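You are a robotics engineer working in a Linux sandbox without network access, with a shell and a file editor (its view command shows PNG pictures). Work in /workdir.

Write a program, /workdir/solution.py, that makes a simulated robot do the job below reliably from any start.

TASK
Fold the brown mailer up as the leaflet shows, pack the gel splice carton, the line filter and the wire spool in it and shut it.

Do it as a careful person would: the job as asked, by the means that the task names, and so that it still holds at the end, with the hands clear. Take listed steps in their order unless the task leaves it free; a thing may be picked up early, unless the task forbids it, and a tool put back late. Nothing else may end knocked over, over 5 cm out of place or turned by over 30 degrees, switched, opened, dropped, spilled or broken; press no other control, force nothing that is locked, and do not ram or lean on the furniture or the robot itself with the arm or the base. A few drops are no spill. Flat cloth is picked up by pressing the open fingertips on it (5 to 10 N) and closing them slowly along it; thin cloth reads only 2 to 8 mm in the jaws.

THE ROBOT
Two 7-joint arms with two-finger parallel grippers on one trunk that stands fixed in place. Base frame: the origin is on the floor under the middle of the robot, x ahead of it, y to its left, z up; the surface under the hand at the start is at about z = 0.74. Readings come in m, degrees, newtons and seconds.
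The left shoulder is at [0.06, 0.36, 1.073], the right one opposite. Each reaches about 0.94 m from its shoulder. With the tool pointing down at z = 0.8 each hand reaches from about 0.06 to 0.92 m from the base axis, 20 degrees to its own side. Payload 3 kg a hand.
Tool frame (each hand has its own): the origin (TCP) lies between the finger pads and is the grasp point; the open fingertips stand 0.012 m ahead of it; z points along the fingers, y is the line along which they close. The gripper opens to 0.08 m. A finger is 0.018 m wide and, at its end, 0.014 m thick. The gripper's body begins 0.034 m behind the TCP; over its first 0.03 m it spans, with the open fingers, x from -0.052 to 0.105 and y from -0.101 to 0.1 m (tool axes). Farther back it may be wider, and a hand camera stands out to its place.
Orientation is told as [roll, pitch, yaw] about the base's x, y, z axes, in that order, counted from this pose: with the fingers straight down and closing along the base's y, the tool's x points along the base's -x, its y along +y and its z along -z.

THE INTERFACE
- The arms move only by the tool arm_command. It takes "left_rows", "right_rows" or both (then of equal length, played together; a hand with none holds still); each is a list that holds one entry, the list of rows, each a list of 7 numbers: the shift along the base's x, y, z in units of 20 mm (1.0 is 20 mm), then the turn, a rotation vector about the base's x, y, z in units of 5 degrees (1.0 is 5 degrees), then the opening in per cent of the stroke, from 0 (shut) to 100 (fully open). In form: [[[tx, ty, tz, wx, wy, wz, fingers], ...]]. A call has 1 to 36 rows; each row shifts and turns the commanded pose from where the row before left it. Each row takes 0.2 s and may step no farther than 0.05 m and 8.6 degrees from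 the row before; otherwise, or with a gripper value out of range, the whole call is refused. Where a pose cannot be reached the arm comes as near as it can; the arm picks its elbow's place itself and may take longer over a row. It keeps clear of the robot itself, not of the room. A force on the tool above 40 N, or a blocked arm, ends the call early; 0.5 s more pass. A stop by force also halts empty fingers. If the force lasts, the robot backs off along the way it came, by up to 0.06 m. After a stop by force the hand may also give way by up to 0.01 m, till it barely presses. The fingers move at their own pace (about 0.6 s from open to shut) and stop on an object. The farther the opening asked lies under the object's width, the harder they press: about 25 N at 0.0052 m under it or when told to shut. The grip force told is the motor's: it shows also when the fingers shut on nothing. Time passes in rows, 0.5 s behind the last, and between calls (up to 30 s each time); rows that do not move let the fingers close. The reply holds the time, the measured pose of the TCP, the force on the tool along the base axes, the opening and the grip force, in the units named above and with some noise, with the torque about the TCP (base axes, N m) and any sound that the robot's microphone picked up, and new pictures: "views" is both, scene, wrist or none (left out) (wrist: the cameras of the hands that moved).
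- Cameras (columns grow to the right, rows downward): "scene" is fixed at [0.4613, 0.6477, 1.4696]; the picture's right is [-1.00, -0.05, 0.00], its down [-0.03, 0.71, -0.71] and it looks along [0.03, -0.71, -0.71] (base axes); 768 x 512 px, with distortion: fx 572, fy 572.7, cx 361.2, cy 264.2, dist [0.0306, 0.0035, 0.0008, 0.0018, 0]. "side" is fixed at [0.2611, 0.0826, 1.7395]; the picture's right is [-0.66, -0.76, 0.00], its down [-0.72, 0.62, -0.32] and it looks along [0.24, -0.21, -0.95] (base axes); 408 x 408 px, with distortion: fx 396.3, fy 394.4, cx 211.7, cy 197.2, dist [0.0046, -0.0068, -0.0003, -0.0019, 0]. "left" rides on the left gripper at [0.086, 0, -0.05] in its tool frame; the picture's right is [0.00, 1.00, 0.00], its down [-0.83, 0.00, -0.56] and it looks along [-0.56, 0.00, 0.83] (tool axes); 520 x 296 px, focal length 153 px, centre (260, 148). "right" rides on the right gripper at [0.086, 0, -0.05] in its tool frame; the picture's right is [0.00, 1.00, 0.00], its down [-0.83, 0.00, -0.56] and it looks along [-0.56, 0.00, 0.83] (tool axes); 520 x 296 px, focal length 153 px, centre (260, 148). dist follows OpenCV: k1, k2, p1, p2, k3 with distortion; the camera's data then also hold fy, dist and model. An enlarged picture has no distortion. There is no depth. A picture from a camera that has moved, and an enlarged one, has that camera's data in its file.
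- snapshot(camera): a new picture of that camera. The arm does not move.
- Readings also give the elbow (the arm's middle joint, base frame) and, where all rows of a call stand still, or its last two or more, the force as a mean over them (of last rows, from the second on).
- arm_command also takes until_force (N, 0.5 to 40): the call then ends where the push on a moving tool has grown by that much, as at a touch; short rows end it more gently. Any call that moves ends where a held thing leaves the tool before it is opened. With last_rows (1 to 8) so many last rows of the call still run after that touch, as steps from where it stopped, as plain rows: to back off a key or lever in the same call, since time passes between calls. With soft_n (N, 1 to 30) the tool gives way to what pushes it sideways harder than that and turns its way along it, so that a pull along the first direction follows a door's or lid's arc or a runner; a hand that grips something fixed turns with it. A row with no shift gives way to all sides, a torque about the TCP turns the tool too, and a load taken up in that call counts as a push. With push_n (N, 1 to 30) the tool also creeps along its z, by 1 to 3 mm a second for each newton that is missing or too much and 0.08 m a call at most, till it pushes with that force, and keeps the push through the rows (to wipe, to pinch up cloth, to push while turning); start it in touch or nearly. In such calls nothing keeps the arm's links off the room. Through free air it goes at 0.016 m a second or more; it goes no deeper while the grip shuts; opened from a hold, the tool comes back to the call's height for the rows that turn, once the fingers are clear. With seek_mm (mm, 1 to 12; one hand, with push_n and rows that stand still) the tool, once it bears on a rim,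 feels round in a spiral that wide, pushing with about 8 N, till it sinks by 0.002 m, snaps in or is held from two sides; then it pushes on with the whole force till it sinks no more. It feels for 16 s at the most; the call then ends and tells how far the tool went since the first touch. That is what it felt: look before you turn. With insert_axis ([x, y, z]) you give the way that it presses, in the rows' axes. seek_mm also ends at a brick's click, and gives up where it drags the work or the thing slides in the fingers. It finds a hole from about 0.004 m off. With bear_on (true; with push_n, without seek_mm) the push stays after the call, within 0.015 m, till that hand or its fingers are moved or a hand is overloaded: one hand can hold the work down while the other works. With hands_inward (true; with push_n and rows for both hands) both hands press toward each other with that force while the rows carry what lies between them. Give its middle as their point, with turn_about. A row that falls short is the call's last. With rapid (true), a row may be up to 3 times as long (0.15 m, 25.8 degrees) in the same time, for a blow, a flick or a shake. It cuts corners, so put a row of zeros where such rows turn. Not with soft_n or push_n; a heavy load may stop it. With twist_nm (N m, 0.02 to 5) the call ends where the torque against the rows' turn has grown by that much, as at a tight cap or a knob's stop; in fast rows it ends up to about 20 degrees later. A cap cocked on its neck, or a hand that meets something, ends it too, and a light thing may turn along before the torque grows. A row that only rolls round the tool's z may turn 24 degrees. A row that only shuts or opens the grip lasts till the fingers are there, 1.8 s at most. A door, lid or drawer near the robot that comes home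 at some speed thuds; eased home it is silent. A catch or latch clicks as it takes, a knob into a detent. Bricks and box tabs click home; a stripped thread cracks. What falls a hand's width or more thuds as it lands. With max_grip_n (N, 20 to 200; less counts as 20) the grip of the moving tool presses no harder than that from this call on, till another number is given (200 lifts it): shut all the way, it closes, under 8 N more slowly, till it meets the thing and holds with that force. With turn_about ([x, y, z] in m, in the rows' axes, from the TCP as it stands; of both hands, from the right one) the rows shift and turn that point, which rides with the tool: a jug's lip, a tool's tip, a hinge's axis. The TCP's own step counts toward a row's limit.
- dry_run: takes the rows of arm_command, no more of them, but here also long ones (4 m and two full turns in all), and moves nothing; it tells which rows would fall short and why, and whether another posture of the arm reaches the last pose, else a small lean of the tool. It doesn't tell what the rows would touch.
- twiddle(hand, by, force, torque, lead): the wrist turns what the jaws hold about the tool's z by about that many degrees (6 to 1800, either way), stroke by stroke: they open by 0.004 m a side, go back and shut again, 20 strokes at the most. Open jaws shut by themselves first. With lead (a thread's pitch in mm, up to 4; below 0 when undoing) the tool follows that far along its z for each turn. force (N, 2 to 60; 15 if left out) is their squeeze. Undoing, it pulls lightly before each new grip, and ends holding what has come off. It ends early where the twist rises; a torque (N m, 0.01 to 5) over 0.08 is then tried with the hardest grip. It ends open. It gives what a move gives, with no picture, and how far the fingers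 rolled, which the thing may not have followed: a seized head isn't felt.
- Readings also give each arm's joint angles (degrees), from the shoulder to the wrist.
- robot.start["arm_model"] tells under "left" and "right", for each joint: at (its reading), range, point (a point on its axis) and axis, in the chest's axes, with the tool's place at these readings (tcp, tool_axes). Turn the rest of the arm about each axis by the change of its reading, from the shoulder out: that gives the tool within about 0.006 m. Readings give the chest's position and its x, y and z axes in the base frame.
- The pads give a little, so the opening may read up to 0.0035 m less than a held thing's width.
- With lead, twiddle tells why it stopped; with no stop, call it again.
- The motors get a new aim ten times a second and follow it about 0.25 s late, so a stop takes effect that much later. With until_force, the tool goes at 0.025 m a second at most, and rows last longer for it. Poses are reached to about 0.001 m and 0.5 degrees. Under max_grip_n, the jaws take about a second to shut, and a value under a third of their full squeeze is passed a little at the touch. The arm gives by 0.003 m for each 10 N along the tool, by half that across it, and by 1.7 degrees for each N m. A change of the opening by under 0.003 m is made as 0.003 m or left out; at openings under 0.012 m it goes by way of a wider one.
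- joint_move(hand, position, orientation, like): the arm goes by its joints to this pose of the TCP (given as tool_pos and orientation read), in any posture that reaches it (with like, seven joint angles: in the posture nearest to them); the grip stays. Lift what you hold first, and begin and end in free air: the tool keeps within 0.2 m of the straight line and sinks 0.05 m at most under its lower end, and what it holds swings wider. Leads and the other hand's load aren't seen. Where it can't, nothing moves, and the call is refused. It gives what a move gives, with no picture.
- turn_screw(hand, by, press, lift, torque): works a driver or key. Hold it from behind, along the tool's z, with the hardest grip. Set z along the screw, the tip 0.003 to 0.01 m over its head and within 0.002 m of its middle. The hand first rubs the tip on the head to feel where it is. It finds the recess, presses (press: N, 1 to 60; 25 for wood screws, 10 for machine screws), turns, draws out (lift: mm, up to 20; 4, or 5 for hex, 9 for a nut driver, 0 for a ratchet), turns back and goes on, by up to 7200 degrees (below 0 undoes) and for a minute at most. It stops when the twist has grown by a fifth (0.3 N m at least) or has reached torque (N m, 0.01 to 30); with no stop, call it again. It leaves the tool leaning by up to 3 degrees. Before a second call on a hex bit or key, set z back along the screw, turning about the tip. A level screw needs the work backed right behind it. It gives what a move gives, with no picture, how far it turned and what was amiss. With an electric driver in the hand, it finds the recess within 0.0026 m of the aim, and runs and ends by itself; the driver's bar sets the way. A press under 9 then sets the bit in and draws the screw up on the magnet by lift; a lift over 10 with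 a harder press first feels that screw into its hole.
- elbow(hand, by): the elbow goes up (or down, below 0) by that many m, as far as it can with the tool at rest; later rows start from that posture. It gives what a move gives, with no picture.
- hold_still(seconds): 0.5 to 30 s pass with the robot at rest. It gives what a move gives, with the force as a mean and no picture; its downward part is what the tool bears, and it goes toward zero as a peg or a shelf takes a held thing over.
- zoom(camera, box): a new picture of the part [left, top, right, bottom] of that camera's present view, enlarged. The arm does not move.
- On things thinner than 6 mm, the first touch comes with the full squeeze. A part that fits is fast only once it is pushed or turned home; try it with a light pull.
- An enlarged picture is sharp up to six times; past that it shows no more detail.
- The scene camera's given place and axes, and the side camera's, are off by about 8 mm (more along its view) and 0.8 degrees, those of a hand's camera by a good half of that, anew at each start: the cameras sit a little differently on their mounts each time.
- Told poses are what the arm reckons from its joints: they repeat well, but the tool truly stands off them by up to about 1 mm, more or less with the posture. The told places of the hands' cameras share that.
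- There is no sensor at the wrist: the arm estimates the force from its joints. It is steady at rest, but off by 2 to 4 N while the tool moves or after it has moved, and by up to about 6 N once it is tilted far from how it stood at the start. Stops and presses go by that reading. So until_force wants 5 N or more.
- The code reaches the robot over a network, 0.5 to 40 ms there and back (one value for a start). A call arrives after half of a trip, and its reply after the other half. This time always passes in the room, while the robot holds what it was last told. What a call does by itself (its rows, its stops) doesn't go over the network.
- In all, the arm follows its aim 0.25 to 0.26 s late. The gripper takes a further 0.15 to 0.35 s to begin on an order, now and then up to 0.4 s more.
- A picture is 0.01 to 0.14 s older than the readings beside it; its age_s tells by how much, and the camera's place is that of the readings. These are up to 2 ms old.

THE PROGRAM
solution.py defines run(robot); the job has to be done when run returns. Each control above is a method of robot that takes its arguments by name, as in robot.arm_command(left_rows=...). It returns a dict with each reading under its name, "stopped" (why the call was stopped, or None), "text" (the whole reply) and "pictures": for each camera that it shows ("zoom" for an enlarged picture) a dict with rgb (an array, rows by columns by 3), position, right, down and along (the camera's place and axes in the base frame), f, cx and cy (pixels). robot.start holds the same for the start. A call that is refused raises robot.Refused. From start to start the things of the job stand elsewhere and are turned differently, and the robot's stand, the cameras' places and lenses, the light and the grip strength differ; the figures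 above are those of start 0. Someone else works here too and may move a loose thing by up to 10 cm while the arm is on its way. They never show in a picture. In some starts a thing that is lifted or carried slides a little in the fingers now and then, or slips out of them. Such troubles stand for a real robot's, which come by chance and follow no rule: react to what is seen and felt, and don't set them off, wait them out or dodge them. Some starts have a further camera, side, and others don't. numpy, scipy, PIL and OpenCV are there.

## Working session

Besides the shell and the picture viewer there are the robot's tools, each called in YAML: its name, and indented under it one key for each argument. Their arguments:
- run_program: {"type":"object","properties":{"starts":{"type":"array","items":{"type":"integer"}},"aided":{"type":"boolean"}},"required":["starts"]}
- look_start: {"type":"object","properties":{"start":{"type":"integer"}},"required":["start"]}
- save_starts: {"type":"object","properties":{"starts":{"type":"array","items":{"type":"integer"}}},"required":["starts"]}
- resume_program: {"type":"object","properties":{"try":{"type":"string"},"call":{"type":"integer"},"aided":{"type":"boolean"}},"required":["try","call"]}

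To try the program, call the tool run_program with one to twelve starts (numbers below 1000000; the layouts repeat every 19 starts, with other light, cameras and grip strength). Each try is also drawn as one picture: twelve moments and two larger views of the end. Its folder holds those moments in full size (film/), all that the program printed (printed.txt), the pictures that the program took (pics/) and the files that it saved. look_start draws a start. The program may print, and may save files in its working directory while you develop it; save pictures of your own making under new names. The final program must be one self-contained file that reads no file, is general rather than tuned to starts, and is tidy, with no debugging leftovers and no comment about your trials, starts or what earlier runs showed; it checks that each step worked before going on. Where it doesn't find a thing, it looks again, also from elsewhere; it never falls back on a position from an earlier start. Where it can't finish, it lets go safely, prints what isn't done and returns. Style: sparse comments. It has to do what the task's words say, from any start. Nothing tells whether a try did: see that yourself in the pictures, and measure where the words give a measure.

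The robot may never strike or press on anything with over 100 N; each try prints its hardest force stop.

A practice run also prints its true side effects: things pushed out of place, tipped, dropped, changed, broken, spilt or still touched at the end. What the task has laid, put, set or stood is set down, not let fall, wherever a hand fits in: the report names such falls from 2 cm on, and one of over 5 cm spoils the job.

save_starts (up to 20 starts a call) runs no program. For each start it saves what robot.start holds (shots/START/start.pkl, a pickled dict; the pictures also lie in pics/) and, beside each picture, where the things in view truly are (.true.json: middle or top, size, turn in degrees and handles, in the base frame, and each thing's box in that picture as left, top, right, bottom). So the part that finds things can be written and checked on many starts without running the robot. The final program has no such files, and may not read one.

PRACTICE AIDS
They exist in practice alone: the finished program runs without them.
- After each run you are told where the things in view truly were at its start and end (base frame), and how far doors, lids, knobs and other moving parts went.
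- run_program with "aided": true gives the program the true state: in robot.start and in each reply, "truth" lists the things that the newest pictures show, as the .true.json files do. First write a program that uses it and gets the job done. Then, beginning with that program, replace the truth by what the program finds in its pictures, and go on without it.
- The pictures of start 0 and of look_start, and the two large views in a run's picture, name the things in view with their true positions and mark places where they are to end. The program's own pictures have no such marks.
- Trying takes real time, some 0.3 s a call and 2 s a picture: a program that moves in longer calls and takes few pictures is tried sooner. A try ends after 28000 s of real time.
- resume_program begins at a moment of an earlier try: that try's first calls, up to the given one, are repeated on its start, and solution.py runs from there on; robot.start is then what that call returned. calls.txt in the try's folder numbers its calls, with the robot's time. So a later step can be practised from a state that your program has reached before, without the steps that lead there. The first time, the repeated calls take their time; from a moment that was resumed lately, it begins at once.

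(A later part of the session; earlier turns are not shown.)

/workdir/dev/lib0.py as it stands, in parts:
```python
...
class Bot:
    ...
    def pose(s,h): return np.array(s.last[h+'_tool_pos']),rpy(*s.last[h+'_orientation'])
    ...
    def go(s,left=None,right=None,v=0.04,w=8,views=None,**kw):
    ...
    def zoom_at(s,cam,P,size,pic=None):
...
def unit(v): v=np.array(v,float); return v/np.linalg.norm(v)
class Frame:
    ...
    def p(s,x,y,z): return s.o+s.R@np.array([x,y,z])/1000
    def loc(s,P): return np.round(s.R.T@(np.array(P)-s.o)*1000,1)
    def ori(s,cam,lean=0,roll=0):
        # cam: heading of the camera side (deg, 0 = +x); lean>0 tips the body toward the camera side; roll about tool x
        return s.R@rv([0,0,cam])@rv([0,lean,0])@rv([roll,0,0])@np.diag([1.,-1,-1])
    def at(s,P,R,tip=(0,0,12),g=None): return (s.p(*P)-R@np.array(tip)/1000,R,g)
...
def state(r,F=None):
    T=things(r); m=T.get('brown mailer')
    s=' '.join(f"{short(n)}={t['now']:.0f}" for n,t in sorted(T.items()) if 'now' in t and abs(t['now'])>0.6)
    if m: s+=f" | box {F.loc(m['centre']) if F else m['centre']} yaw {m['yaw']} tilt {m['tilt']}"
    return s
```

resume_program:
  try: "015_start4"
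  call: 28
  aided: true

```text
start 4: the program ran to its end; ended at 89 s after 21 calls; force stops 1, the hardest at 44 N; side effects: mailer front is still touched; mailer left inner is still touched; picture: runs/017_start4/film.png
truly, at the start (base frame, m): brown mailer middle [0.464, 0.012, 0.741], turned -88.0 degrees; gel splice carton middle [0.421, -0.313, 0.748], turned -17.0 degrees; brown mailer inside top [0.468, 0.012, 0.743], turned -88.0 degrees; line filter middle [0.62, -0.296, 0.749], turned -141.0 degrees; wire spool middle [0.692, 0.205, 0.748], turned -13.0 degrees; brown mailer left lid wing middle [0.629, 0.118, 0.741], turned to 0.0 degrees (shut 90.0, open 0.0); brown mailer left back ear middle [0.544, 0.122, 0.741], turned to 0.0 degrees (shut 90.0, open 0.0); brown mailer right inner wall middle [0.469, -0.183, 0.741], turned to -0.0 degrees (shut 90.0, open 0.0); brown mailer left inner wall middle [0.458, 0.207, 0.741], turned to -0.0 degrees (shut 90.0, open 0.0); brown mailer left wall top middle [0.459, 0.171, 0.741], turned to -0.0 degrees (shut 90.0, open 0.0); brown mailer lid middle [0.632, 0.017, 0.741], turned to -0.0 degrees (shut 90.0, open 0.0); leaflet middle [0.918, 0.078, 0.873], turned -87.0 degrees; brown mailer left outer wall middle [0.46, 0.134, 0.741], turned to -0.0 degrees (shut 90.0, open 0.0); brown mailer tuck flap middle [0.712, 0.019, 0.741], turned to -0.0 degrees (shut 90.0, open 0.0); brown mailer right wall top middle [0.468, -0.147, 0.741], turned to -0.0 degrees (shut 90.0, open 0.0); splice tray middle [0.685, 0.475, 0.745], turned -1.0 degrees
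truly, at the end (base frame, m): brown mailer middle [0.471, 0.017, 0.741], turned -81.0 degrees; gel splice carton middle [0.421, -0.313, 0.748], turned -17.0 degrees; brown mailer inside top [0.475, 0.018, 0.743], turned -81.0 degrees; line filter middle [0.62, -0.296, 0.749], turned -141.0 degrees; wire spool middle [0.692, 0.205, 0.748], turned -13.0 degrees; brown mailer left inner wall middle [0.44, 0.209, 0.741], turned to 0.5 degrees (shut 90.0, open 0.0); brown mailer left wall top middle [0.446, 0.174, 0.741], turned to -0.5 degrees (shut 90.0, open 0.0); brown mailer front wall middle [0.446, 0.013, 0.762], turned to 142.0 degrees (shut 90.0, open 0.0); brown mailer left outer wall middle [0.452, 0.137, 0.742], turned to 0.0 degrees (shut 90.0, open 0.0); brown mailer left front ear middle [0.426, 0.118, 0.764], turned to -10.6 degrees (shut 90.0, open 0.0); brown mailer right front ear middle [0.46, -0.094, 0.764], turned to -10.6 degrees (shut 90.0, open 0.0); brown mailer right outer wall middle [0.491, -0.104, 0.742], turned to 0.4 degrees (shut 90.0, open 0.0); brown mailer left back ear middle [0.537, 0.137, 0.742], turned to 0.3 degrees (shut 90.0, open 0.0); brown mailer back wall middle [0.556, 0.031, 0.742], turned to -0.0 degrees (shut 90.0, open 0.0); brown mailer right wall top middle [0.497, -0.14, 0.742], turned to -0.1 degrees (shut 90.0, open 0.0); brown mailer right back ear middle [0.571, -0.076, 0.742], turned to 0.5 degrees (shut 90.0, open 0.0)
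truly, parts that move: brown mailer left lid wing turns from 90 (shut) to 0 (open) degrees: 0 at the start, 0 to 0.1 on the way, 0.1 at the end; brown mailer left back ear turns from 90 (shut) to 0 (open) degrees: 0 at the start, 0 to 0.3 on the way, 0.3 at the end; brown mailer right inner wall turns from 90 (shut) to 0 (open) degrees: -0 at the start, -0 to -0 on the way, -0 at the end; brown mailer left inner wall turns from 90 (shut) to 0 (open) degrees: -0 at the start, -0 to 0.9 on the way, 0.5 at the end; brown mailer left wall top turns from 90 (shut) to 0 (open) degrees: -0 at the start, -0.9 to -0 on the way, -0.5 at the end; brown mailer lid turns from 90 (shut) to 0 (open) degrees: -0 at the start, -0 to -0 on the way, -0 at the end; brown mailer left outer wall turns from 90 (shut) to 0 (open) degrees: -0 at the start, -0.1 to -0 on the way, 0 at the end; brown mailer tuck flap turns from 90 (shut) to 0 (open) degrees: -0 at the start, -0 to -0 on the way, -0 at the end
130 [-0.6 -3.2 -0.1] [ 20.4 -28.7  51.4] FW=128 LIW=1 | box [0.1 3.5 2. ] yaw -88.0 tilt 0
rel [-1.1 -0.3 -0.1] [  19.8 -107.3   40.7] FW=65 LIW=1 LWT=-1 | box [0.1 3.5 2. ] yaw -88.0 tilt 0
150 [-0.7 -8.4  8. ] [19.8 -5.2 46.2] FW=140 LFE=-5 RFE=-5 | box [-1.6 15.5  1. ] yaw -84.0 tilt 0
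rel [-0.4 -0.1 -0.3] [  20.4 -108.    40.3] FW=73 LFE=-1 LIW=1 LWT=-1 RFE=-1 | box [-1.6 15.5  2. ] yaw -84.0 tilt 0
165 [  3.8 -14.1  29.2] [18.9  2.  42.1] FW=144 LFE=-11 LIW=1 RFE=-11 | box [-2.4 21.6  1. ] yaw -83.0 tilt 0
rel [-1.3  0.5  0.7] [  20.5 -108.    39.4] FW=78 LFE=-3 LIW=1 LWT=-1 RFE=-3 | box [-2.4 21.6  2. ] yaw -83.0 tilt 0
STOP stopped in row 18 (right hand): the force on the tool passed its limit
ABORT
```

```bash
cd /workdir; ls; ls dev runs; cat dev/lib0.py; cat dev/e7.py
```

```text
dev
out
pics
runs
shots
solution.py
start0
dev:
e1.py
e2.py
e3.py
e4.py
e5.py
e6.py
e7.py
geo.py
lib0.py
sheet.py
v1.py

runs:
002_start1
003_start1
004_start4
005_start4
006_start4
007_start4
008_start4
009_start4
010_start4
011_start4
012_start4
013_start7
014_start4
015_start4
016_start4
017_start4
import numpy as np, cv2, pickle, time
from scipy.spatial.transform import Rotation as Rot
np.set_printoptions(precision=4,suppress=True,linewidth=160)
R0=np.diag([-1.,1.,-1.])
def rv(v): return Rot.from_rotvec(np.radians(v)).as_matrix()
def rpy(r,p,y): return Rot.from_euler('xyz',[r,p,y],degrees=True).as_matrix()@R0
class Abort(Exception): pass
def run(robot):
    try: main(robot)
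    except Abort: print('ABORT')
class Bot:
    def __init__(s,robot):
        s.r=robot; s.last=robot.start; s.g={h:min(100,s.last[h+'_width']/0.0008) for h in('left','right')}
        s.cmd={h:s.pose(h) for h in('left','right')}
    def pose(s,h): return np.array(s.last[h+'_tool_pos']),rpy(*s.last[h+'_orientation'])
    def rows(s,h,wps,v,w):
        p,R=s.cmd[h]; out=[]
        for wp in wps:
            q=p if wp[0] is None else np.array(wp[0],float); Q=R if len(wp)<2 or wp[1] is None else wp[1]
            if len(wp)>2 and wp[2] is not None: s.g[h]=wp[2]
            d=q-p; r=Rot.from_matrix(Q@R.T).as_rotvec(degrees=True)
            n=max(1,int(np.ceil(max(np.linalg.norm(d)/v,np.linalg.norm(r)/w)-1e-6)))
            out+=[[*(d/n/0.02),*(r/n/5),s.g[h]]]*n
            p,R=q,Q
        s.cmd[h]=(p,R)
        return [[float(x) for x in r] for r in out]
    def go(s,left=None,right=None,v=0.04,w=8,views=None,**kw):
        rows={h:s.rows(h,x,v,w) for h,x in(('left',left),('right',right)) if x}
        n=max(map(len,rows.values()))
        for h in rows: rows[h]+=[[0.]*6+[s.g[h]]]*(n-len(rows[h]))
        for i in range(0,n,36):
            a={h+'_rows':[rows[h][i:i+36]] for h in rows}
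            if views and i+36>=n: a['views']=views
            s.last=s.r.arm_command(**a,**kw)
            bad='out of reach' in s.last['text']
            for l in s.last['text'].split('\n'):
                if any(k in l for k in('sound','hear','short','click','thud')): print('   !!',l[:160])
            if s.last['stopped'] or 'push_n' in kw or bad:
                if s.last['stopped']: print('STOP',s.last['stopped'][:70])
                for h in rows:
                    p,R=s.pose(h); f=np.array(s.last[h+'_contact_force']); z=R[:,2]
                    s.cmd[h]=(p-0.00015*(f+z*(z@f)),R)
                if bad or (s.last['stopped'] and 'limit' in s.last['stopped']): raise Abort()
                break
        return s.last
    def show(s,tag,hs=('left','right')):
        L=s.last
        print(tag,'t',L['time_s'],*[f"| {h[0]} {L[h+'_tool_pos']} {L[h+'_orientation']} F{L[h+'_contact_force']} w{L[h+'_width']}" for h in hs])
    def zoom_at(s,cam,P,size,pic=None):
        if cam in('scene','side'): c=s.r.start['pictures'].get(cam) or s.r.snapshot(camera=cam)['pictures'][cam]
        else:
            p,R=s.pose(cam)
            c=dict(position=p+R@[0.086,0,-0.05],right=R@[0,1,0],down=R@[-0.826,0,-0.563],along=R@[-0.563,0,0.826],f=153.2,cx=260,cy=148)
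        W,H={'scene':(768,512),'side':(408,408)}.get(cam,(520,296))
        d=np.array(P)-c['position']; z=d@c['along']
        u=c['cx']+c['f']*(d@c['right'])/z; v=c['cy']+c['f']*(d@c['down'])/z
        a=min(W/2,c['f']*size/z/2); b=a*H/W
        u=np.clip(u,a,W-a); v=np.clip(v,b,H-b)
        r=s.r.zoom(camera=cam,box=[int(u-a),int(v-b),int(u+a),int(v+b)])
        s.zl=r
        return r['pictures']['zoom']
def things(r): return {t['name'].replace('brown mailer ',''):t for t in r.get('truth') or []}
def unit(v): v=np.array(v,float); return v/np.linalg.norm(v)
class Frame:
    def __init__(s,c,yaw,z=0.74):
        s.o=np.array([c[0],c[1],z]); s.R=rv([0,0,yaw])
    def p(s,x,y,z): return s.o+s.R@np.array([x,y,z])/1000
    def loc(s,P): return np.round(s.R.T@(np.array(P)-s.o)*1000,1)
    def ori(s,cam,lean=0,roll=0):
        # cam: heading of the camera side (deg, 0 = +x); lean>0 tips the body toward the camera side; roll about tool x
        return s.R@rv([0,0,cam])@rv([0,lean,0])@rv([roll,0,0])@np.diag([1.,-1,-1])
    def at(s,P,R,tip=(0,0,12),g=None): return (s.p(*P)-R@np.array(tip)/1000,R,g)
def mailer_frame(T):
    m=T['brown mailer']; c=np.array(m['centre'][:2]); a=m['yaw']
    if 'tuck flap' in T and abs(T['lid']['now'] if 'lid' in T else 0)<1 and abs(T['back wall']['now'] if 'back wall' in T else 0)<1 and abs(T['tuck flap']['now'])<1:
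        d=np.array(T['tuck flap']['centre'][:2])-c; a=np.degrees(np.arctan2(d[1],d[0]))-90
    return Frame(c,a)
def short(n): return ''.join(w[0] for w in n.split()).upper() if ' ' in n else n
def state(r,F=None):
    T=things(r); m=T.get('brown mailer')
    s=' '.join(f"{short(n)}={t['now']:.0f}" for n,t in sorted(T.items()) if 'now' in t and abs(t['now'])>0.6)
    if m: s+=f" | box {F.loc(m['centre']) if F else m['centre']} yaw {m['yaw']} tilt {m['tilt']}"
    return s
def main(robot):
    b=Bot(robot); F=Frame([0.4435,0.011],-88.4)
    def frc(h='right'): return np.round(F.R.T@np.array(b.last[h+'_contact_force']),1)
    def look(tag):
        b.zoom_at('scene',F.p(0,-20,30),0.4); print(tag,frc(),F.loc(b.pose('right')[0]),state(b.zl,F))
    RL=F.ori(180,20)
    b.go(left=[F.at((0,20,120),F.ori(89,24),g=80),F.at((-180,0,120),RL),F.at((-180,0,20),RL),F.at((-180,0,12),RL),F.at((-180,0,9),RL)])
    b.go(left=[(None,)]*8,push_n=25,bear_on=True)
    def arc(a,r,x=20): return (x,-51.5-r*np.cos(np.radians(a))-1.5*np.sin(np.radians(a)),1.5-1.5*np.cos(np.radians(a))+r*np.sin(np.radians(a)))
    def P(a,r):
        lean=np.interp(a,[30,60,110,150,170],[30,45,45,25,15])
        return F.at(arc(a,r),F.ori(-90,lean),tip=(np.interp(a,[125,145],[-8,8]),0,12))
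    for top in (130,150,165,176):
        b.go(right=[P(a,54) for a in list(range(40,top,8))+[top]]); look(top)
        b.go(right=[P(a,54) for a in list(range(top,40,-12))+[40]]); look('rel')
    r=robot.dry_run(right_rows=[[[0,15,0,0,0,0,0],[0,0,5,0,0,0,0]]]); print(r['text'],list(r))
    # bend it back
    RR=F.ori(-90,0)
    b.go(right=[F.at((20,-110,90),RR),F.at((20,-20,90),RR),F.at((20,-20,50),RR)])
    for lo in (60,30):
        b.go(right=[F.at((20,-51.5-50*np.cos(np.radians(a))+10,3+50*np.sin(np.radians(a))),RR) for a in range(100,lo-1,-10)]); look(('back',lo))
        b.go(right=[F.at((20,-20,50),RR)],v=0.015); look('rel')
```

View /workdir/start0/pics/000_scene.png

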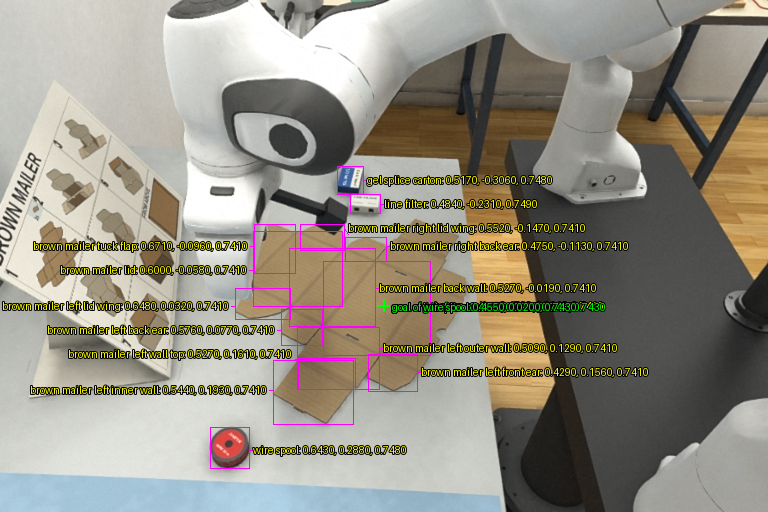

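```bash
cd /workdir; ls out | head -50; cat dev/e6.py; cat dev/geo.py | head -60; cat runs/015_start4/calls.txt | head -60; cat runs/015_start4/printed.txt
```

```text
a.png
b.png
ortho.pkl
s.png
def main(robot):
    b=Bot(robot); T=things(robot.start); F=mailer_frame(T)
    def frc(h='right'): return np.round(F.R.T@np.array(b.last[h+'_contact_force']),1)
    def look(tag):
        b.zoom_at('scene',F.p(0,-40,40),0.4); print(tag,frc(),F.loc(b.pose('right')[0]),state(b.zl,F))
    RL=F.ori(89,24); RR=F.ori(-90,0)
    b.go(left=[F.at((-120,20,200),F.ori(180),g=30),F.at((0,20,100),RL),F.at((0,20,8),RL)],right=[F.at((0,-200,150),RR,g=0)])
    b.go(left=[(None,)]*8,push_n=10,bear_on=True); b.show('d')
    p=b.cmd['left'][0]
    b.go(left=[(p-F.R[:,1]*0.024,)],v=0.004); print(frc('left'),F.loc(b.pose('left')[0])); look('dragged')
    F.o[:2]=things(b.zl)['brown mailer']['centre'][:2]
    b.go(left=[(None,)]*4,push_n=22,bear_on=True)
    def arc(a,r,x=30): return (x,-51.5-r*np.cos(np.radians(a)),r*np.sin(np.radians(a)))
    def P(a,r,lean): return F.at(arc(a,r),F.ori(-90,lean),tip=(-9,0,12))
    b.go(right=[P(10,85,25),P(-14,80,25),P(-14,64,25),P(-7,63,25),P(0,62,25),P(10,61,30)])
    for top in (20,45,70,90,110):
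        b.go(right=[P(a,58,min(max(a,30),55)) for a in list(range(10,top,10))+[top]]); look(top)
        b.go(right=[P(a,58,min(max(a,30),55)) for a in list(range(top,0,-10))+[3]]); look('rel')
    robot.hold_still(seconds=20); look('later')
import json,glob,numpy as np
acc={}
for i in range(19):
    T={}
    for f in glob.glob(f'shots/{i}/pics/*.true.json'):
        for t in json.load(open(f))['things']: T[t['name']]=t
    m=T['brown mailer']; c=np.array(m['centre'][:2]); a=np.radians(m['yaw'])
    if 'brown mailer tuck flap' in T:
        d=np.array(T['brown mailer tuck flap']['centre'][:2])-c; a=np.arctan2(d[1],d[0])-np.pi/2
    R=np.array([[np.cos(a),np.sin(a)],[-np.sin(a),np.cos(a)]])
    for n,t in T.items():
        if 'pivot' in t:
            for k in('pivot','centre','handles'):
                if k in t: acc.setdefault((n,k),[]).append(R@(np.ravel(t[k])[:2]-c))
for k,v in sorted(acc.items()): print(k[0][13:],k[1],len(v),np.round(np.mean(v,0)*1000,1))
1 5.9 s arm_command
2 8.1 s arm_command
3 9.8 s arm_command
4 9.8 s zoom
5 11.1 s arm_command
6 15.5 s arm_command
7 16.4 s arm_command
8 16.4 s zoom
9 17.6 s arm_command
10 17.6 s zoom
11 19.3 s arm_command
12 19.3 s zoom
13 21.2 s arm_command
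14 21.3 s zoom
15 23.6 s arm_command
16 23.6 s zoom
17 26.1 s arm_command
18 26.1 s zoom
19 28.9 s arm_command
20 28.9 s zoom
21 31.8 s arm_command
22 31.8 s zoom
23 34.9 s arm_command
24 35.0 s zoom
25 38.3 s arm_command
26 38.3 s zoom
27 58.8 s hold_still
28 58.8 s zoom
d t 8.1 | l [0.4884, 0.012, 0.7573] [0.0, -23.8, -179.5] F[-0.3, -0.9, 10.4] w0.0238 | r [0.2634, 0.0068, 0.9024] [-0.1, 0.0, 1.5] F[-1.2, -0.5, 0.2] w0.0
[ 0.5  4.  12.3] [ 1.   2.6 17.3]
dragged [ 0.4 -1.2  0.2] [  -0.5 -200.7  162.3]  | box [  0.4 -20.    1. ] yaw -89.0 tilt 0
20 [ 0.5 -8.8 -1.5] [  30.  -122.9   27. ] FW=24 | box [0. 0. 1.] yaw -89.0 tilt 0
rel [-1.7 -5.8  1.4] [  29.6 -125.    10. ] FW=12 | box [0. 0. 1.] yaw -89.0 tilt 0
45 [ 0.3 -3.2 -2.4] [  29.8 -107.9   44.2] FW=45 | box [0. 0. 1.] yaw -89.0 tilt 0
rel [-0.8 -1.1  2.1] [  29.6 -123.5    9.7] FW=20 | box [0. 0. 1.] yaw -88.0 tilt 0
70 [-1.5 -4.4 -1.4] [ 30.1 -87.4  55.4] FW=71 | box [0. 0. 1.] yaw -88.0 tilt 0
rel [-1.6 -0.6  0.6] [  30.2 -124.     9.6] FW=33 | box [0. 0. 1.] yaw -88.0 tilt 0
90 [-2.9 -4.4  0.3] [ 29.6 -67.4  58.7] FW=91 | box [0. 0. 1.] yaw -88.0 tilt 0
rel [-0.5 -0.4  1.8] [  29.6 -123.4   10. ] FW=44 | box [0. 0. 1.] yaw -88.0 tilt 0
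110 [-2.5 -4.9  1.5] [ 29.3 -47.5  55.6] FW=111 | box [0. 0. 1.] yaw -88.0 tilt 0
rel [-1.8 -0.7  1.4] [  29.3 -123.8   10.1] FW=55 | box [0. 0. 1.] yaw -88.0 tilt 0
later [-1.8 -0.7  1.4] [  29.3 -123.8   10.1] FW=55 | box [-0. -1.  1.] yaw -88.0 tilt 0
```

View /workdir/out/a.png

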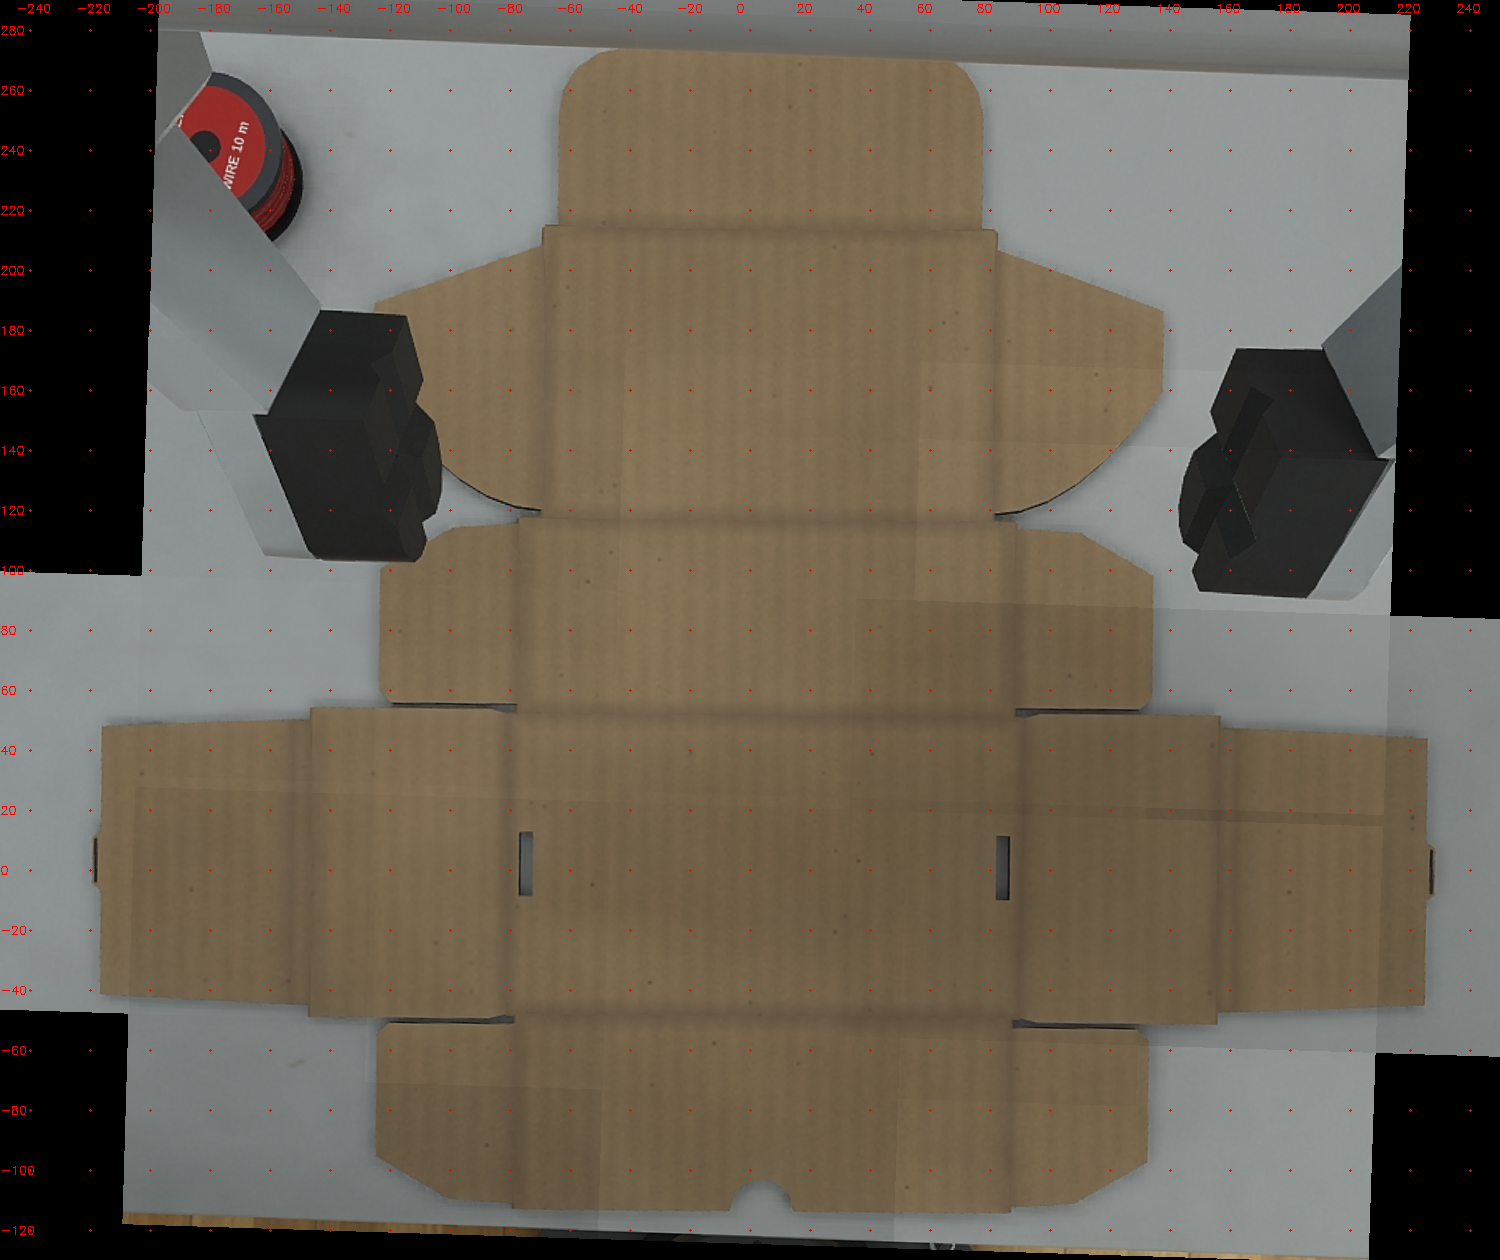

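```bash
cd /workdir; cat dev/v1.py | head -70; python3 -c "
import pickle,numpy as np
d=pickle.load(open('shots/0/start.pkl','rb'))
print(d.keys()); print(d['arm_model'])
o=pickle.load(open('out/ortho.pkl','rb')); print(type(o), getattr(o,'shape',None))
"
```

```text
import pickle,numpy as np,cv2
pics,T=pickle.load(open('runs/004_start4/blank.pkl','rb'))
c=np.array([0.464,0.012]); a=np.radians(-88.3)
ex=np.array([np.cos(a),np.sin(a),0]); ey=np.array([-np.sin(a),np.cos(a),0])
S=3
X,Y=np.meshgrid(np.arange(-250*S,250*S)/S/1000,np.arange(290*S,-130*S,-1)/S/1000)
P=np.r_[c,0.743]+X[...,None]*ex+Y[...,None]*ey
acc=np.zeros(X.shape+(3,));w=np.zeros(X.shape)
for p in pics:
    d=P-p['position']; z=d@p['along']
    u=(p['cx']+p['f']*(d@p['right'])/z-.5).astype('f4'); v=(p['cy']+p['f']*(d@p['down'])/z-.5).astype('f4')
    m=(u>1)&(u<518)&(v>1)&(v<294)
    acc+=cv2.remap(p['rgb'],u,v,cv2.INTER_LINEAR)*m[...,None]; w+=m
im=(acc/np.maximum(w,1)[...,None]).astype('u1')[...,::-1].copy()
for x in range(-240,250,20):
    cv2.putText(im,str(x),((x+250)*S-14,12),0,0.4,(0,0,255)); 
    for y in range(-120,290,20): cv2.circle(im,((x+250)*S,(290-y)*S),1,(0,0,255),-1)
for y in range(-120,290,20): cv2.putText(im,str(y),(0,(290-y)*S+4),0,0.4,(0,0,255))
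cv2.imwrite('out/a.png',im); pickle.dump(acc/np.maximum(w,1)[...,None],open('out/ortho.pkl','wb'))
g=pickle.load(open('runs/004_start4/grip.pkl','rb'))
I=[x[0]['rgb'][::-1,::-1,::-1] for x in g]
cv2.imwrite('out/b.png',np.vstack([np.hstack(I[i:i+2]) for i in range(0,8,2)]))
dict_keys(['stopped', 'text', 'time_s', 'left_tool_pos', 'left_orientation', 'left_contact_force', 'left_ft_torque', 'left_width', 'left_grasp_force', 'left_joint angles', 'left_elbow', 'right_tool_pos', 'right_orientation', 'right_contact_force', 'right_ft_torque', 'right_width', 'right_grasp_force', 'right_joint angles', 'right_elbow', 'chest position', 'chest axes', 'pictures', 'arm_model'])
{'left': {'at': [11.68, 7.81, 6.3, 119.0, -1.06, 53.23, 18.6], 'range': [[-164.0, 164.0], [-99.0, 99.0], [-164.0, 164.0], [6.0, 174.0], [-164.0, 164.0], [-33.0, 179.0], [-209.0, 119.0]], 'point': [[0.06, 0.36, 0.0], [0.06, 0.36, 0.0], [0.1021, 0.3513, 0.3131], [0.1798, 0.326, 0.3019], [0.5187, 0.2138, 0.1382], [0.5187, 0.2138, 0.1382], [0.6021, 0.1857, 0.0312]], 'axis': [[0.0, 0.0, -1.0], [0.2025, 0.9793, 0.0], [-0.1331, 0.0275, -0.9907], [0.3078, 0.9513, -0.0149], [-0.7594, 0.2551, 0.5985], [0.3183, 0.948, -0.0001], [-0.0001, 0.0001, 1.0]], 'slides': [False, False, False, False, False, False, False], 'tcp': [0.6021, 0.1857, -0.0688], 'tool_axes': [[-1.0, -0.0006, -0.0001], [-0.0006, 1.0, -0.0001], [0.0001, -0.0001, -1.0]]}, 'right': {'at': [5.88, 4.42, 4.74, 122.91, -0.45, 52.65, 10.86], 'range': [[-164.0, 164.0], [-99.0, 99.0], [-164.0, 164.0], [6.0, 174.0], [-164.0, 164.0], [-33.0, 179.0], [-209.0, 119.0]], 'point': [[0.06, -0.36, 0.0], [0.06, -0.36, 0.0], [0.0842, -0.3575, 0.3151], [0.1651, -0.3423, 0.3087], [0.5142, -0.2758, 0.1415], [0.5142, -0.2758, 0.1415], [0.6007, -0.2592, 0.0346]], 'axis': [[0.0, 0.0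, 1.0], [-0.1024, 0.9947, 0.0], [0.0767, 0.0079, 0.997], [-0.1841, 0.9829, 0.0064], [0.781, 0.1502, -0.6062], [-0.1888, 0.982, 0.0001], [0.0005, 0.0002, -1.0]], 'slides': [False, False, False, False, False, False, False], 'tcp': [0.6007, -0.2592, -0.0654], 'tool_axes': [[-1.0, -0.0003, -0.0005], [-0.0003, 1.0, 0.0002], [0.0005, 0.0002, -1.0]]}}
<class 'numpy.ndarray'> (1260, 1500, 3)
```

```bash
cd /workdir; cat >> dev/lib0.py <<'EOF'
def sd(a): return np.sin(np.radians(a))
def cd(a): return np.cos(np.radians(a))
def uo(F,u,c):
    z=-unit(u); x=np.array(c,float); x=unit(x-z*(x@z)); return F.R@np.c_[x,np.cross(z,x),z]
def e2(a): return np.array([cd(a),sd(a)])
def astride(t1,psi,rho,w):
    H1=np.array([88.3,1.5]); H2=H1+66.9*e2(t1); H3=H2+6.9*e2((t1+psi)/2)
    u=np.array([sd(rho),cd(rho)]); l=np.array([cd(rho),-sd(rho)])
    n1,n3=e2(t1-90),e2(psi-90)
    A=[-12*u+k*l for k in(w/2,w/2+14)]; B=[-12*u-k*l for k in(w/2,w/2+14)]
    a=min(A,key=lambda p:p@n1); b=min(B,key=lambda p:p@n3)
    T=np.linalg.solve([n1,n3],[n1@(H1-a)+1.5,n3@(H3-b)+1.5])
    return T,dict(rA=(T+a-H1)@e2(t1),sB=(T+b-H3)@e2(psi),low=(T+34*u+100*l)[1],left=(T+34*u-100*l),apex=((H2+H3)/2-T)@u+5,tip=H3+66*e2(psi))
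EOF
cat > /tmp/t.py <<'EOF'
exec(open('dev/lib0.py').read())
np.set_printoptions(precision=0)
for a in [(50,110,50,80),(55,120,45,80),(60,130,45,80),(70,150,42,80),(80,170,38,80),(86,190,35,72),(88,210,25,60),(90,230,18,44),(90,250,10,28),(90,262,4,16)]:
    T,d=astride(*a); print(a,T,{k:np.round(v) for k,v in d.items()})
EOF
python3 /tmp/t.py | sed 's/np.float64//g'
```

```text
(50, 110, 50, 80) [143. 122.] {'rA': (109.0), 'sB': (102.0), 'low': (68.0), 'left': array([105., 221.]), 'apex': (-46.0), 'tip': array([110., 122.])}
(55, 120, 45, 80) [126. 118.] {'rA': (99.0), 'sB': (97.0), 'low': (72.0), 'left': array([ 80., 213.]), 'apex': (-36.0), 'tip': array([ 94., 120.])}
(60, 130, 45, 80) [110. 108.] {'rA': (81.0), 'sB': (91.0), 'low': (61.0), 'left': array([ 64., 202.]), 'apex': (-19.0), 'tip': array([ 79., 117.])}
(70, 150, 42, 80) [87. 89.] {'rA': (56.0), 'sB': (70.0), 'low': (47.0), 'left': array([ 36., 181.]), 'apex': (4.0), 'tip': array([ 52., 104.])}
(80, 170, 38, 80) [72. 71.] {'rA': (36.0), 'sB': (64.0), 'low': (36.0), 'left': array([ 14., 159.]), 'apex': (21.0), 'tip': array([31., 84.])}
(86, 190, 35, 72) [69. 54.] {'rA': (22.0), 'sB': (56.0), 'low': (24.0), 'left': array([  6., 139.]), 'apex': (31.0), 'tip': array([23., 61.])}
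(88, 210, 25, 60) [68. 44.] {'rA': (19.0), 'sB': (55.0), 'low': (32.0), 'left': array([ -8., 117.]), 'apex': (37.0), 'tip': array([28., 39.])}
(90, 230, 18, 44) [73. 37.] {'rA': (18.0), 'sB': (51.0), 'low': (39.0), 'left': array([-12., 101.]), 'apex': (40.0), 'tip': array([39., 20.])}
(90, 250, 10, 28) [78. 30.] {'rA': (15.0), 'sB': (52.0), 'low': (47.0), 'left': array([-14.,  81.]), 'apex': (44.0), 'tip': array([59.,  8.])}
(90, 262, 4, 16) [83. 37.] {'rA': (23.0), 'sB': (44.0), 'low': (64.0), 'left': array([-15.,  78.]), 'apex': (37.0), 'tip': array([72.,  4.])}
```

```bash
cd /workdir; cat >> dev/lib0.py <<'EOF'
def astride(t1,psi,rho,s,w=None):
    H1=np.array([88.3,1.5]); H2=H1+66.9*e2(t1); H3=H2+6.9*e2((t1+psi)/2)
    u=np.array([sd(rho),cd(rho)]); l=np.array([cd(rho),-sd(rho)])
    n1,n3=e2(t1-90),e2(psi-90)
    B=H3+s*e2(psi)+1.5*n3+(14*l if l@n3>0 else 0)
    if w is None: w=(n1@(H1-B)+1.5)/(n1@l)
    T=B+w/2*l+12*u
    return T,w,dict(rA=(B+w*l-H1)@e2(t1),low=(T+34*u+100*l)[1],left=(T+34*u-100*l),apex=((H2+H3)/2-B)@u+4,tip=H3+66*e2(psi))
EOF
cat > /tmp/t.py <<'EOF'
exec(open('dev/lib0.py').read())
np.set_printoptions(precision=0)
for a in [(25,75,30,54,20),(45,100,40,54,50),(53,120,45,54,76),(60,140,52,54),(70,160,50,54),(80,178,44,54),(86,195,35,52),(88,212,26,50),(90,230,18,48),(90,250,10,44),(90,262,4,40),(90,270,0,40)]:
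    T,w,d=astride(*a); print(a,T,round(w),{k:np.round(v) for k,v in d.items()})
EOF
python3 /tmp/t.py | sed 's/np.float64//g'
```

```text
(25, 75, 30, 54, 20) [196.  85.] 20 {'rA': (129.0), 'low': (65.0), 'left': array([126., 165.]), 'apex': (-52.0), 'tip': array([170.,  99.])}
(45, 100, 40, 54, 50) [167.  93.] 50 {'rA': (111.0), 'low': (55.0), 'left': array([113., 183.]), 'apex': (-35.0), 'tip': array([126., 120.])}
(53, 120, 45, 54, 76) [149.  81.] 76 {'rA': (83.0), 'low': (34.0), 'left': array([102., 176.]), 'apex': (-14.0), 'tip': array([ 96., 119.])}
(60, 140, 52, 54) [109.  84.] 63 {'rA': (59.0), 'low': (27.0), 'left': array([ 74., 184.]), 'apex': (12.0), 'tip': array([ 70., 109.])}
(70, 160, 50, 54) [90. 72.] 70 {'rA': (38.0), 'low': (17.0), 'left': array([ 51., 170.]), 'apex': (29.0), 'tip': array([46., 93.])}
(80, 178, 44, 54) [76. 59.] 73 {'rA': (25.0), 'low': (14.0), 'left': array([ 28., 153.]), 'apex': (39.0), 'tip': array([30., 75.])}
(86, 195, 35, 52) [71. 51.] 66 {'rA': (21.0), 'low': (22.0), 'left': array([  9., 137.]), 'apex': (43.0), 'tip': array([24., 56.])}
(88, 212, 26, 50) [71. 45.] 55 {'rA': (21.0), 'low': (32.0), 'left': array([ -4., 120.]), 'apex': (45.0), 'tip': array([29., 37.])}
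(90, 230, 18, 48) [74. 40.] 42 {'rA': (20.0), 'low': (41.0), 'left': array([-11., 103.]), 'apex': (48.0), 'tip': array([39., 20.])}
(90, 250, 10, 44) [80. 38.] 25 {'rA': (23.0), 'low': (55.0), 'left': array([-13.,  89.]), 'apex': (47.0), 'tip': array([59.,  8.])}
(90, 262, 4, 40) [83. 41.] 15 {'rA': (27.0), 'low': (68.0), 'left': array([-14.,  82.]), 'apex': (44.0), 'tip': array([72.,  4.])}
(90, 270, 0, 40) [85. 40.] 10 {'rA': (27.0), 'low': (74.0), 'left': array([-15.,  74.]), 'apex': (44.0), 'tip': array([81.,  2.])}
```

```bash
cd /workdir; cat > dev/e8.py <<'EOF'
def main(robot):
    b=Bot(robot); F=Frame([0.4435,0.011],-88.4)
    def frc(h='right'): return np.round(F.R.T@np.array(b.last[h+'_contact_force']),1)
    def look(tag,h='right',P=(40,-10,40)):
        b.zoom_at('scene',F.p(*P),0.45); print(tag,frc(h),F.loc(b.pose(h)[0]),b.last[h+'_width'],state(b.zl,F))
    def fw(a,r,x,lean,g):
        d=np.array([0,-cd(a),sd(a)]); u=d*cd(lean)+np.array([-1,0,0])*sd(lean)
        return (F.p(*(np.array([x,-51.5,1.5])+r*d)),uo(F,u,(-1,0,0)),g)
    b.go(right=[F.at((30,-150,20),F.ori(-90,30)),F.at((250,-100,150),F.ori(-90,0))])
    b.go(left=[F.at((0,10,110),F.ori(89,24),g=50),fw(58,100,-40,0,50),fw(57,60,-40,0,50)])
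    b.go(left=[(None,None,0)]*3); look('pinched','left')
    b.go(left=[fw(a,60,-40,0,0) for a in list(range(60,130,6))+[130]]); look('over','left')
    b.go(left=[fw(a,60,-40,0,0) for a in list(range(124,66,-6))]); b.go(left=[(None,None,40)]*3); look('rel','left')
    b.go(left=[fw(70,57,-50,30,40)]); b.go(left=[(None,None,0)]*3)
    b.go(left=[fw(a,57,-50,30,0) for a in (76,82)]); look('held','left')
    def ear(e,a=82,l=32,r=40):
        d=np.array([0,-cd(a),sd(a)]); n=np.array([0,sd(a),cd(a)]); X=np.array([1.,0,0])
        t=X*cd(e)+n*sd(e); o=X*sd(e)-n*cd(e)
        off=1.5+9*abs(o[0])+14*abs(o@n)
        return F.at(np.array([85,-51.5,1.5])+r*d+l*t+off*o,uo(F,d,(1,0,0)),g=0)
    b.go(right=[ear(-15,r=100),ear(-15)])
    b.go(right=[ear(e) for e in range(-5,166,10)]); look('ear165')
    b.go(right=[ear(170)]); look('ear170')
    b.go(right=[ear(e) for e in (160,145,130,115,100,85,75)]+[ear(75,r=100)]); look('rel')
EOF
cat dev/lib0.py dev/e8.py > solution.py
```

```text
(no output)
```

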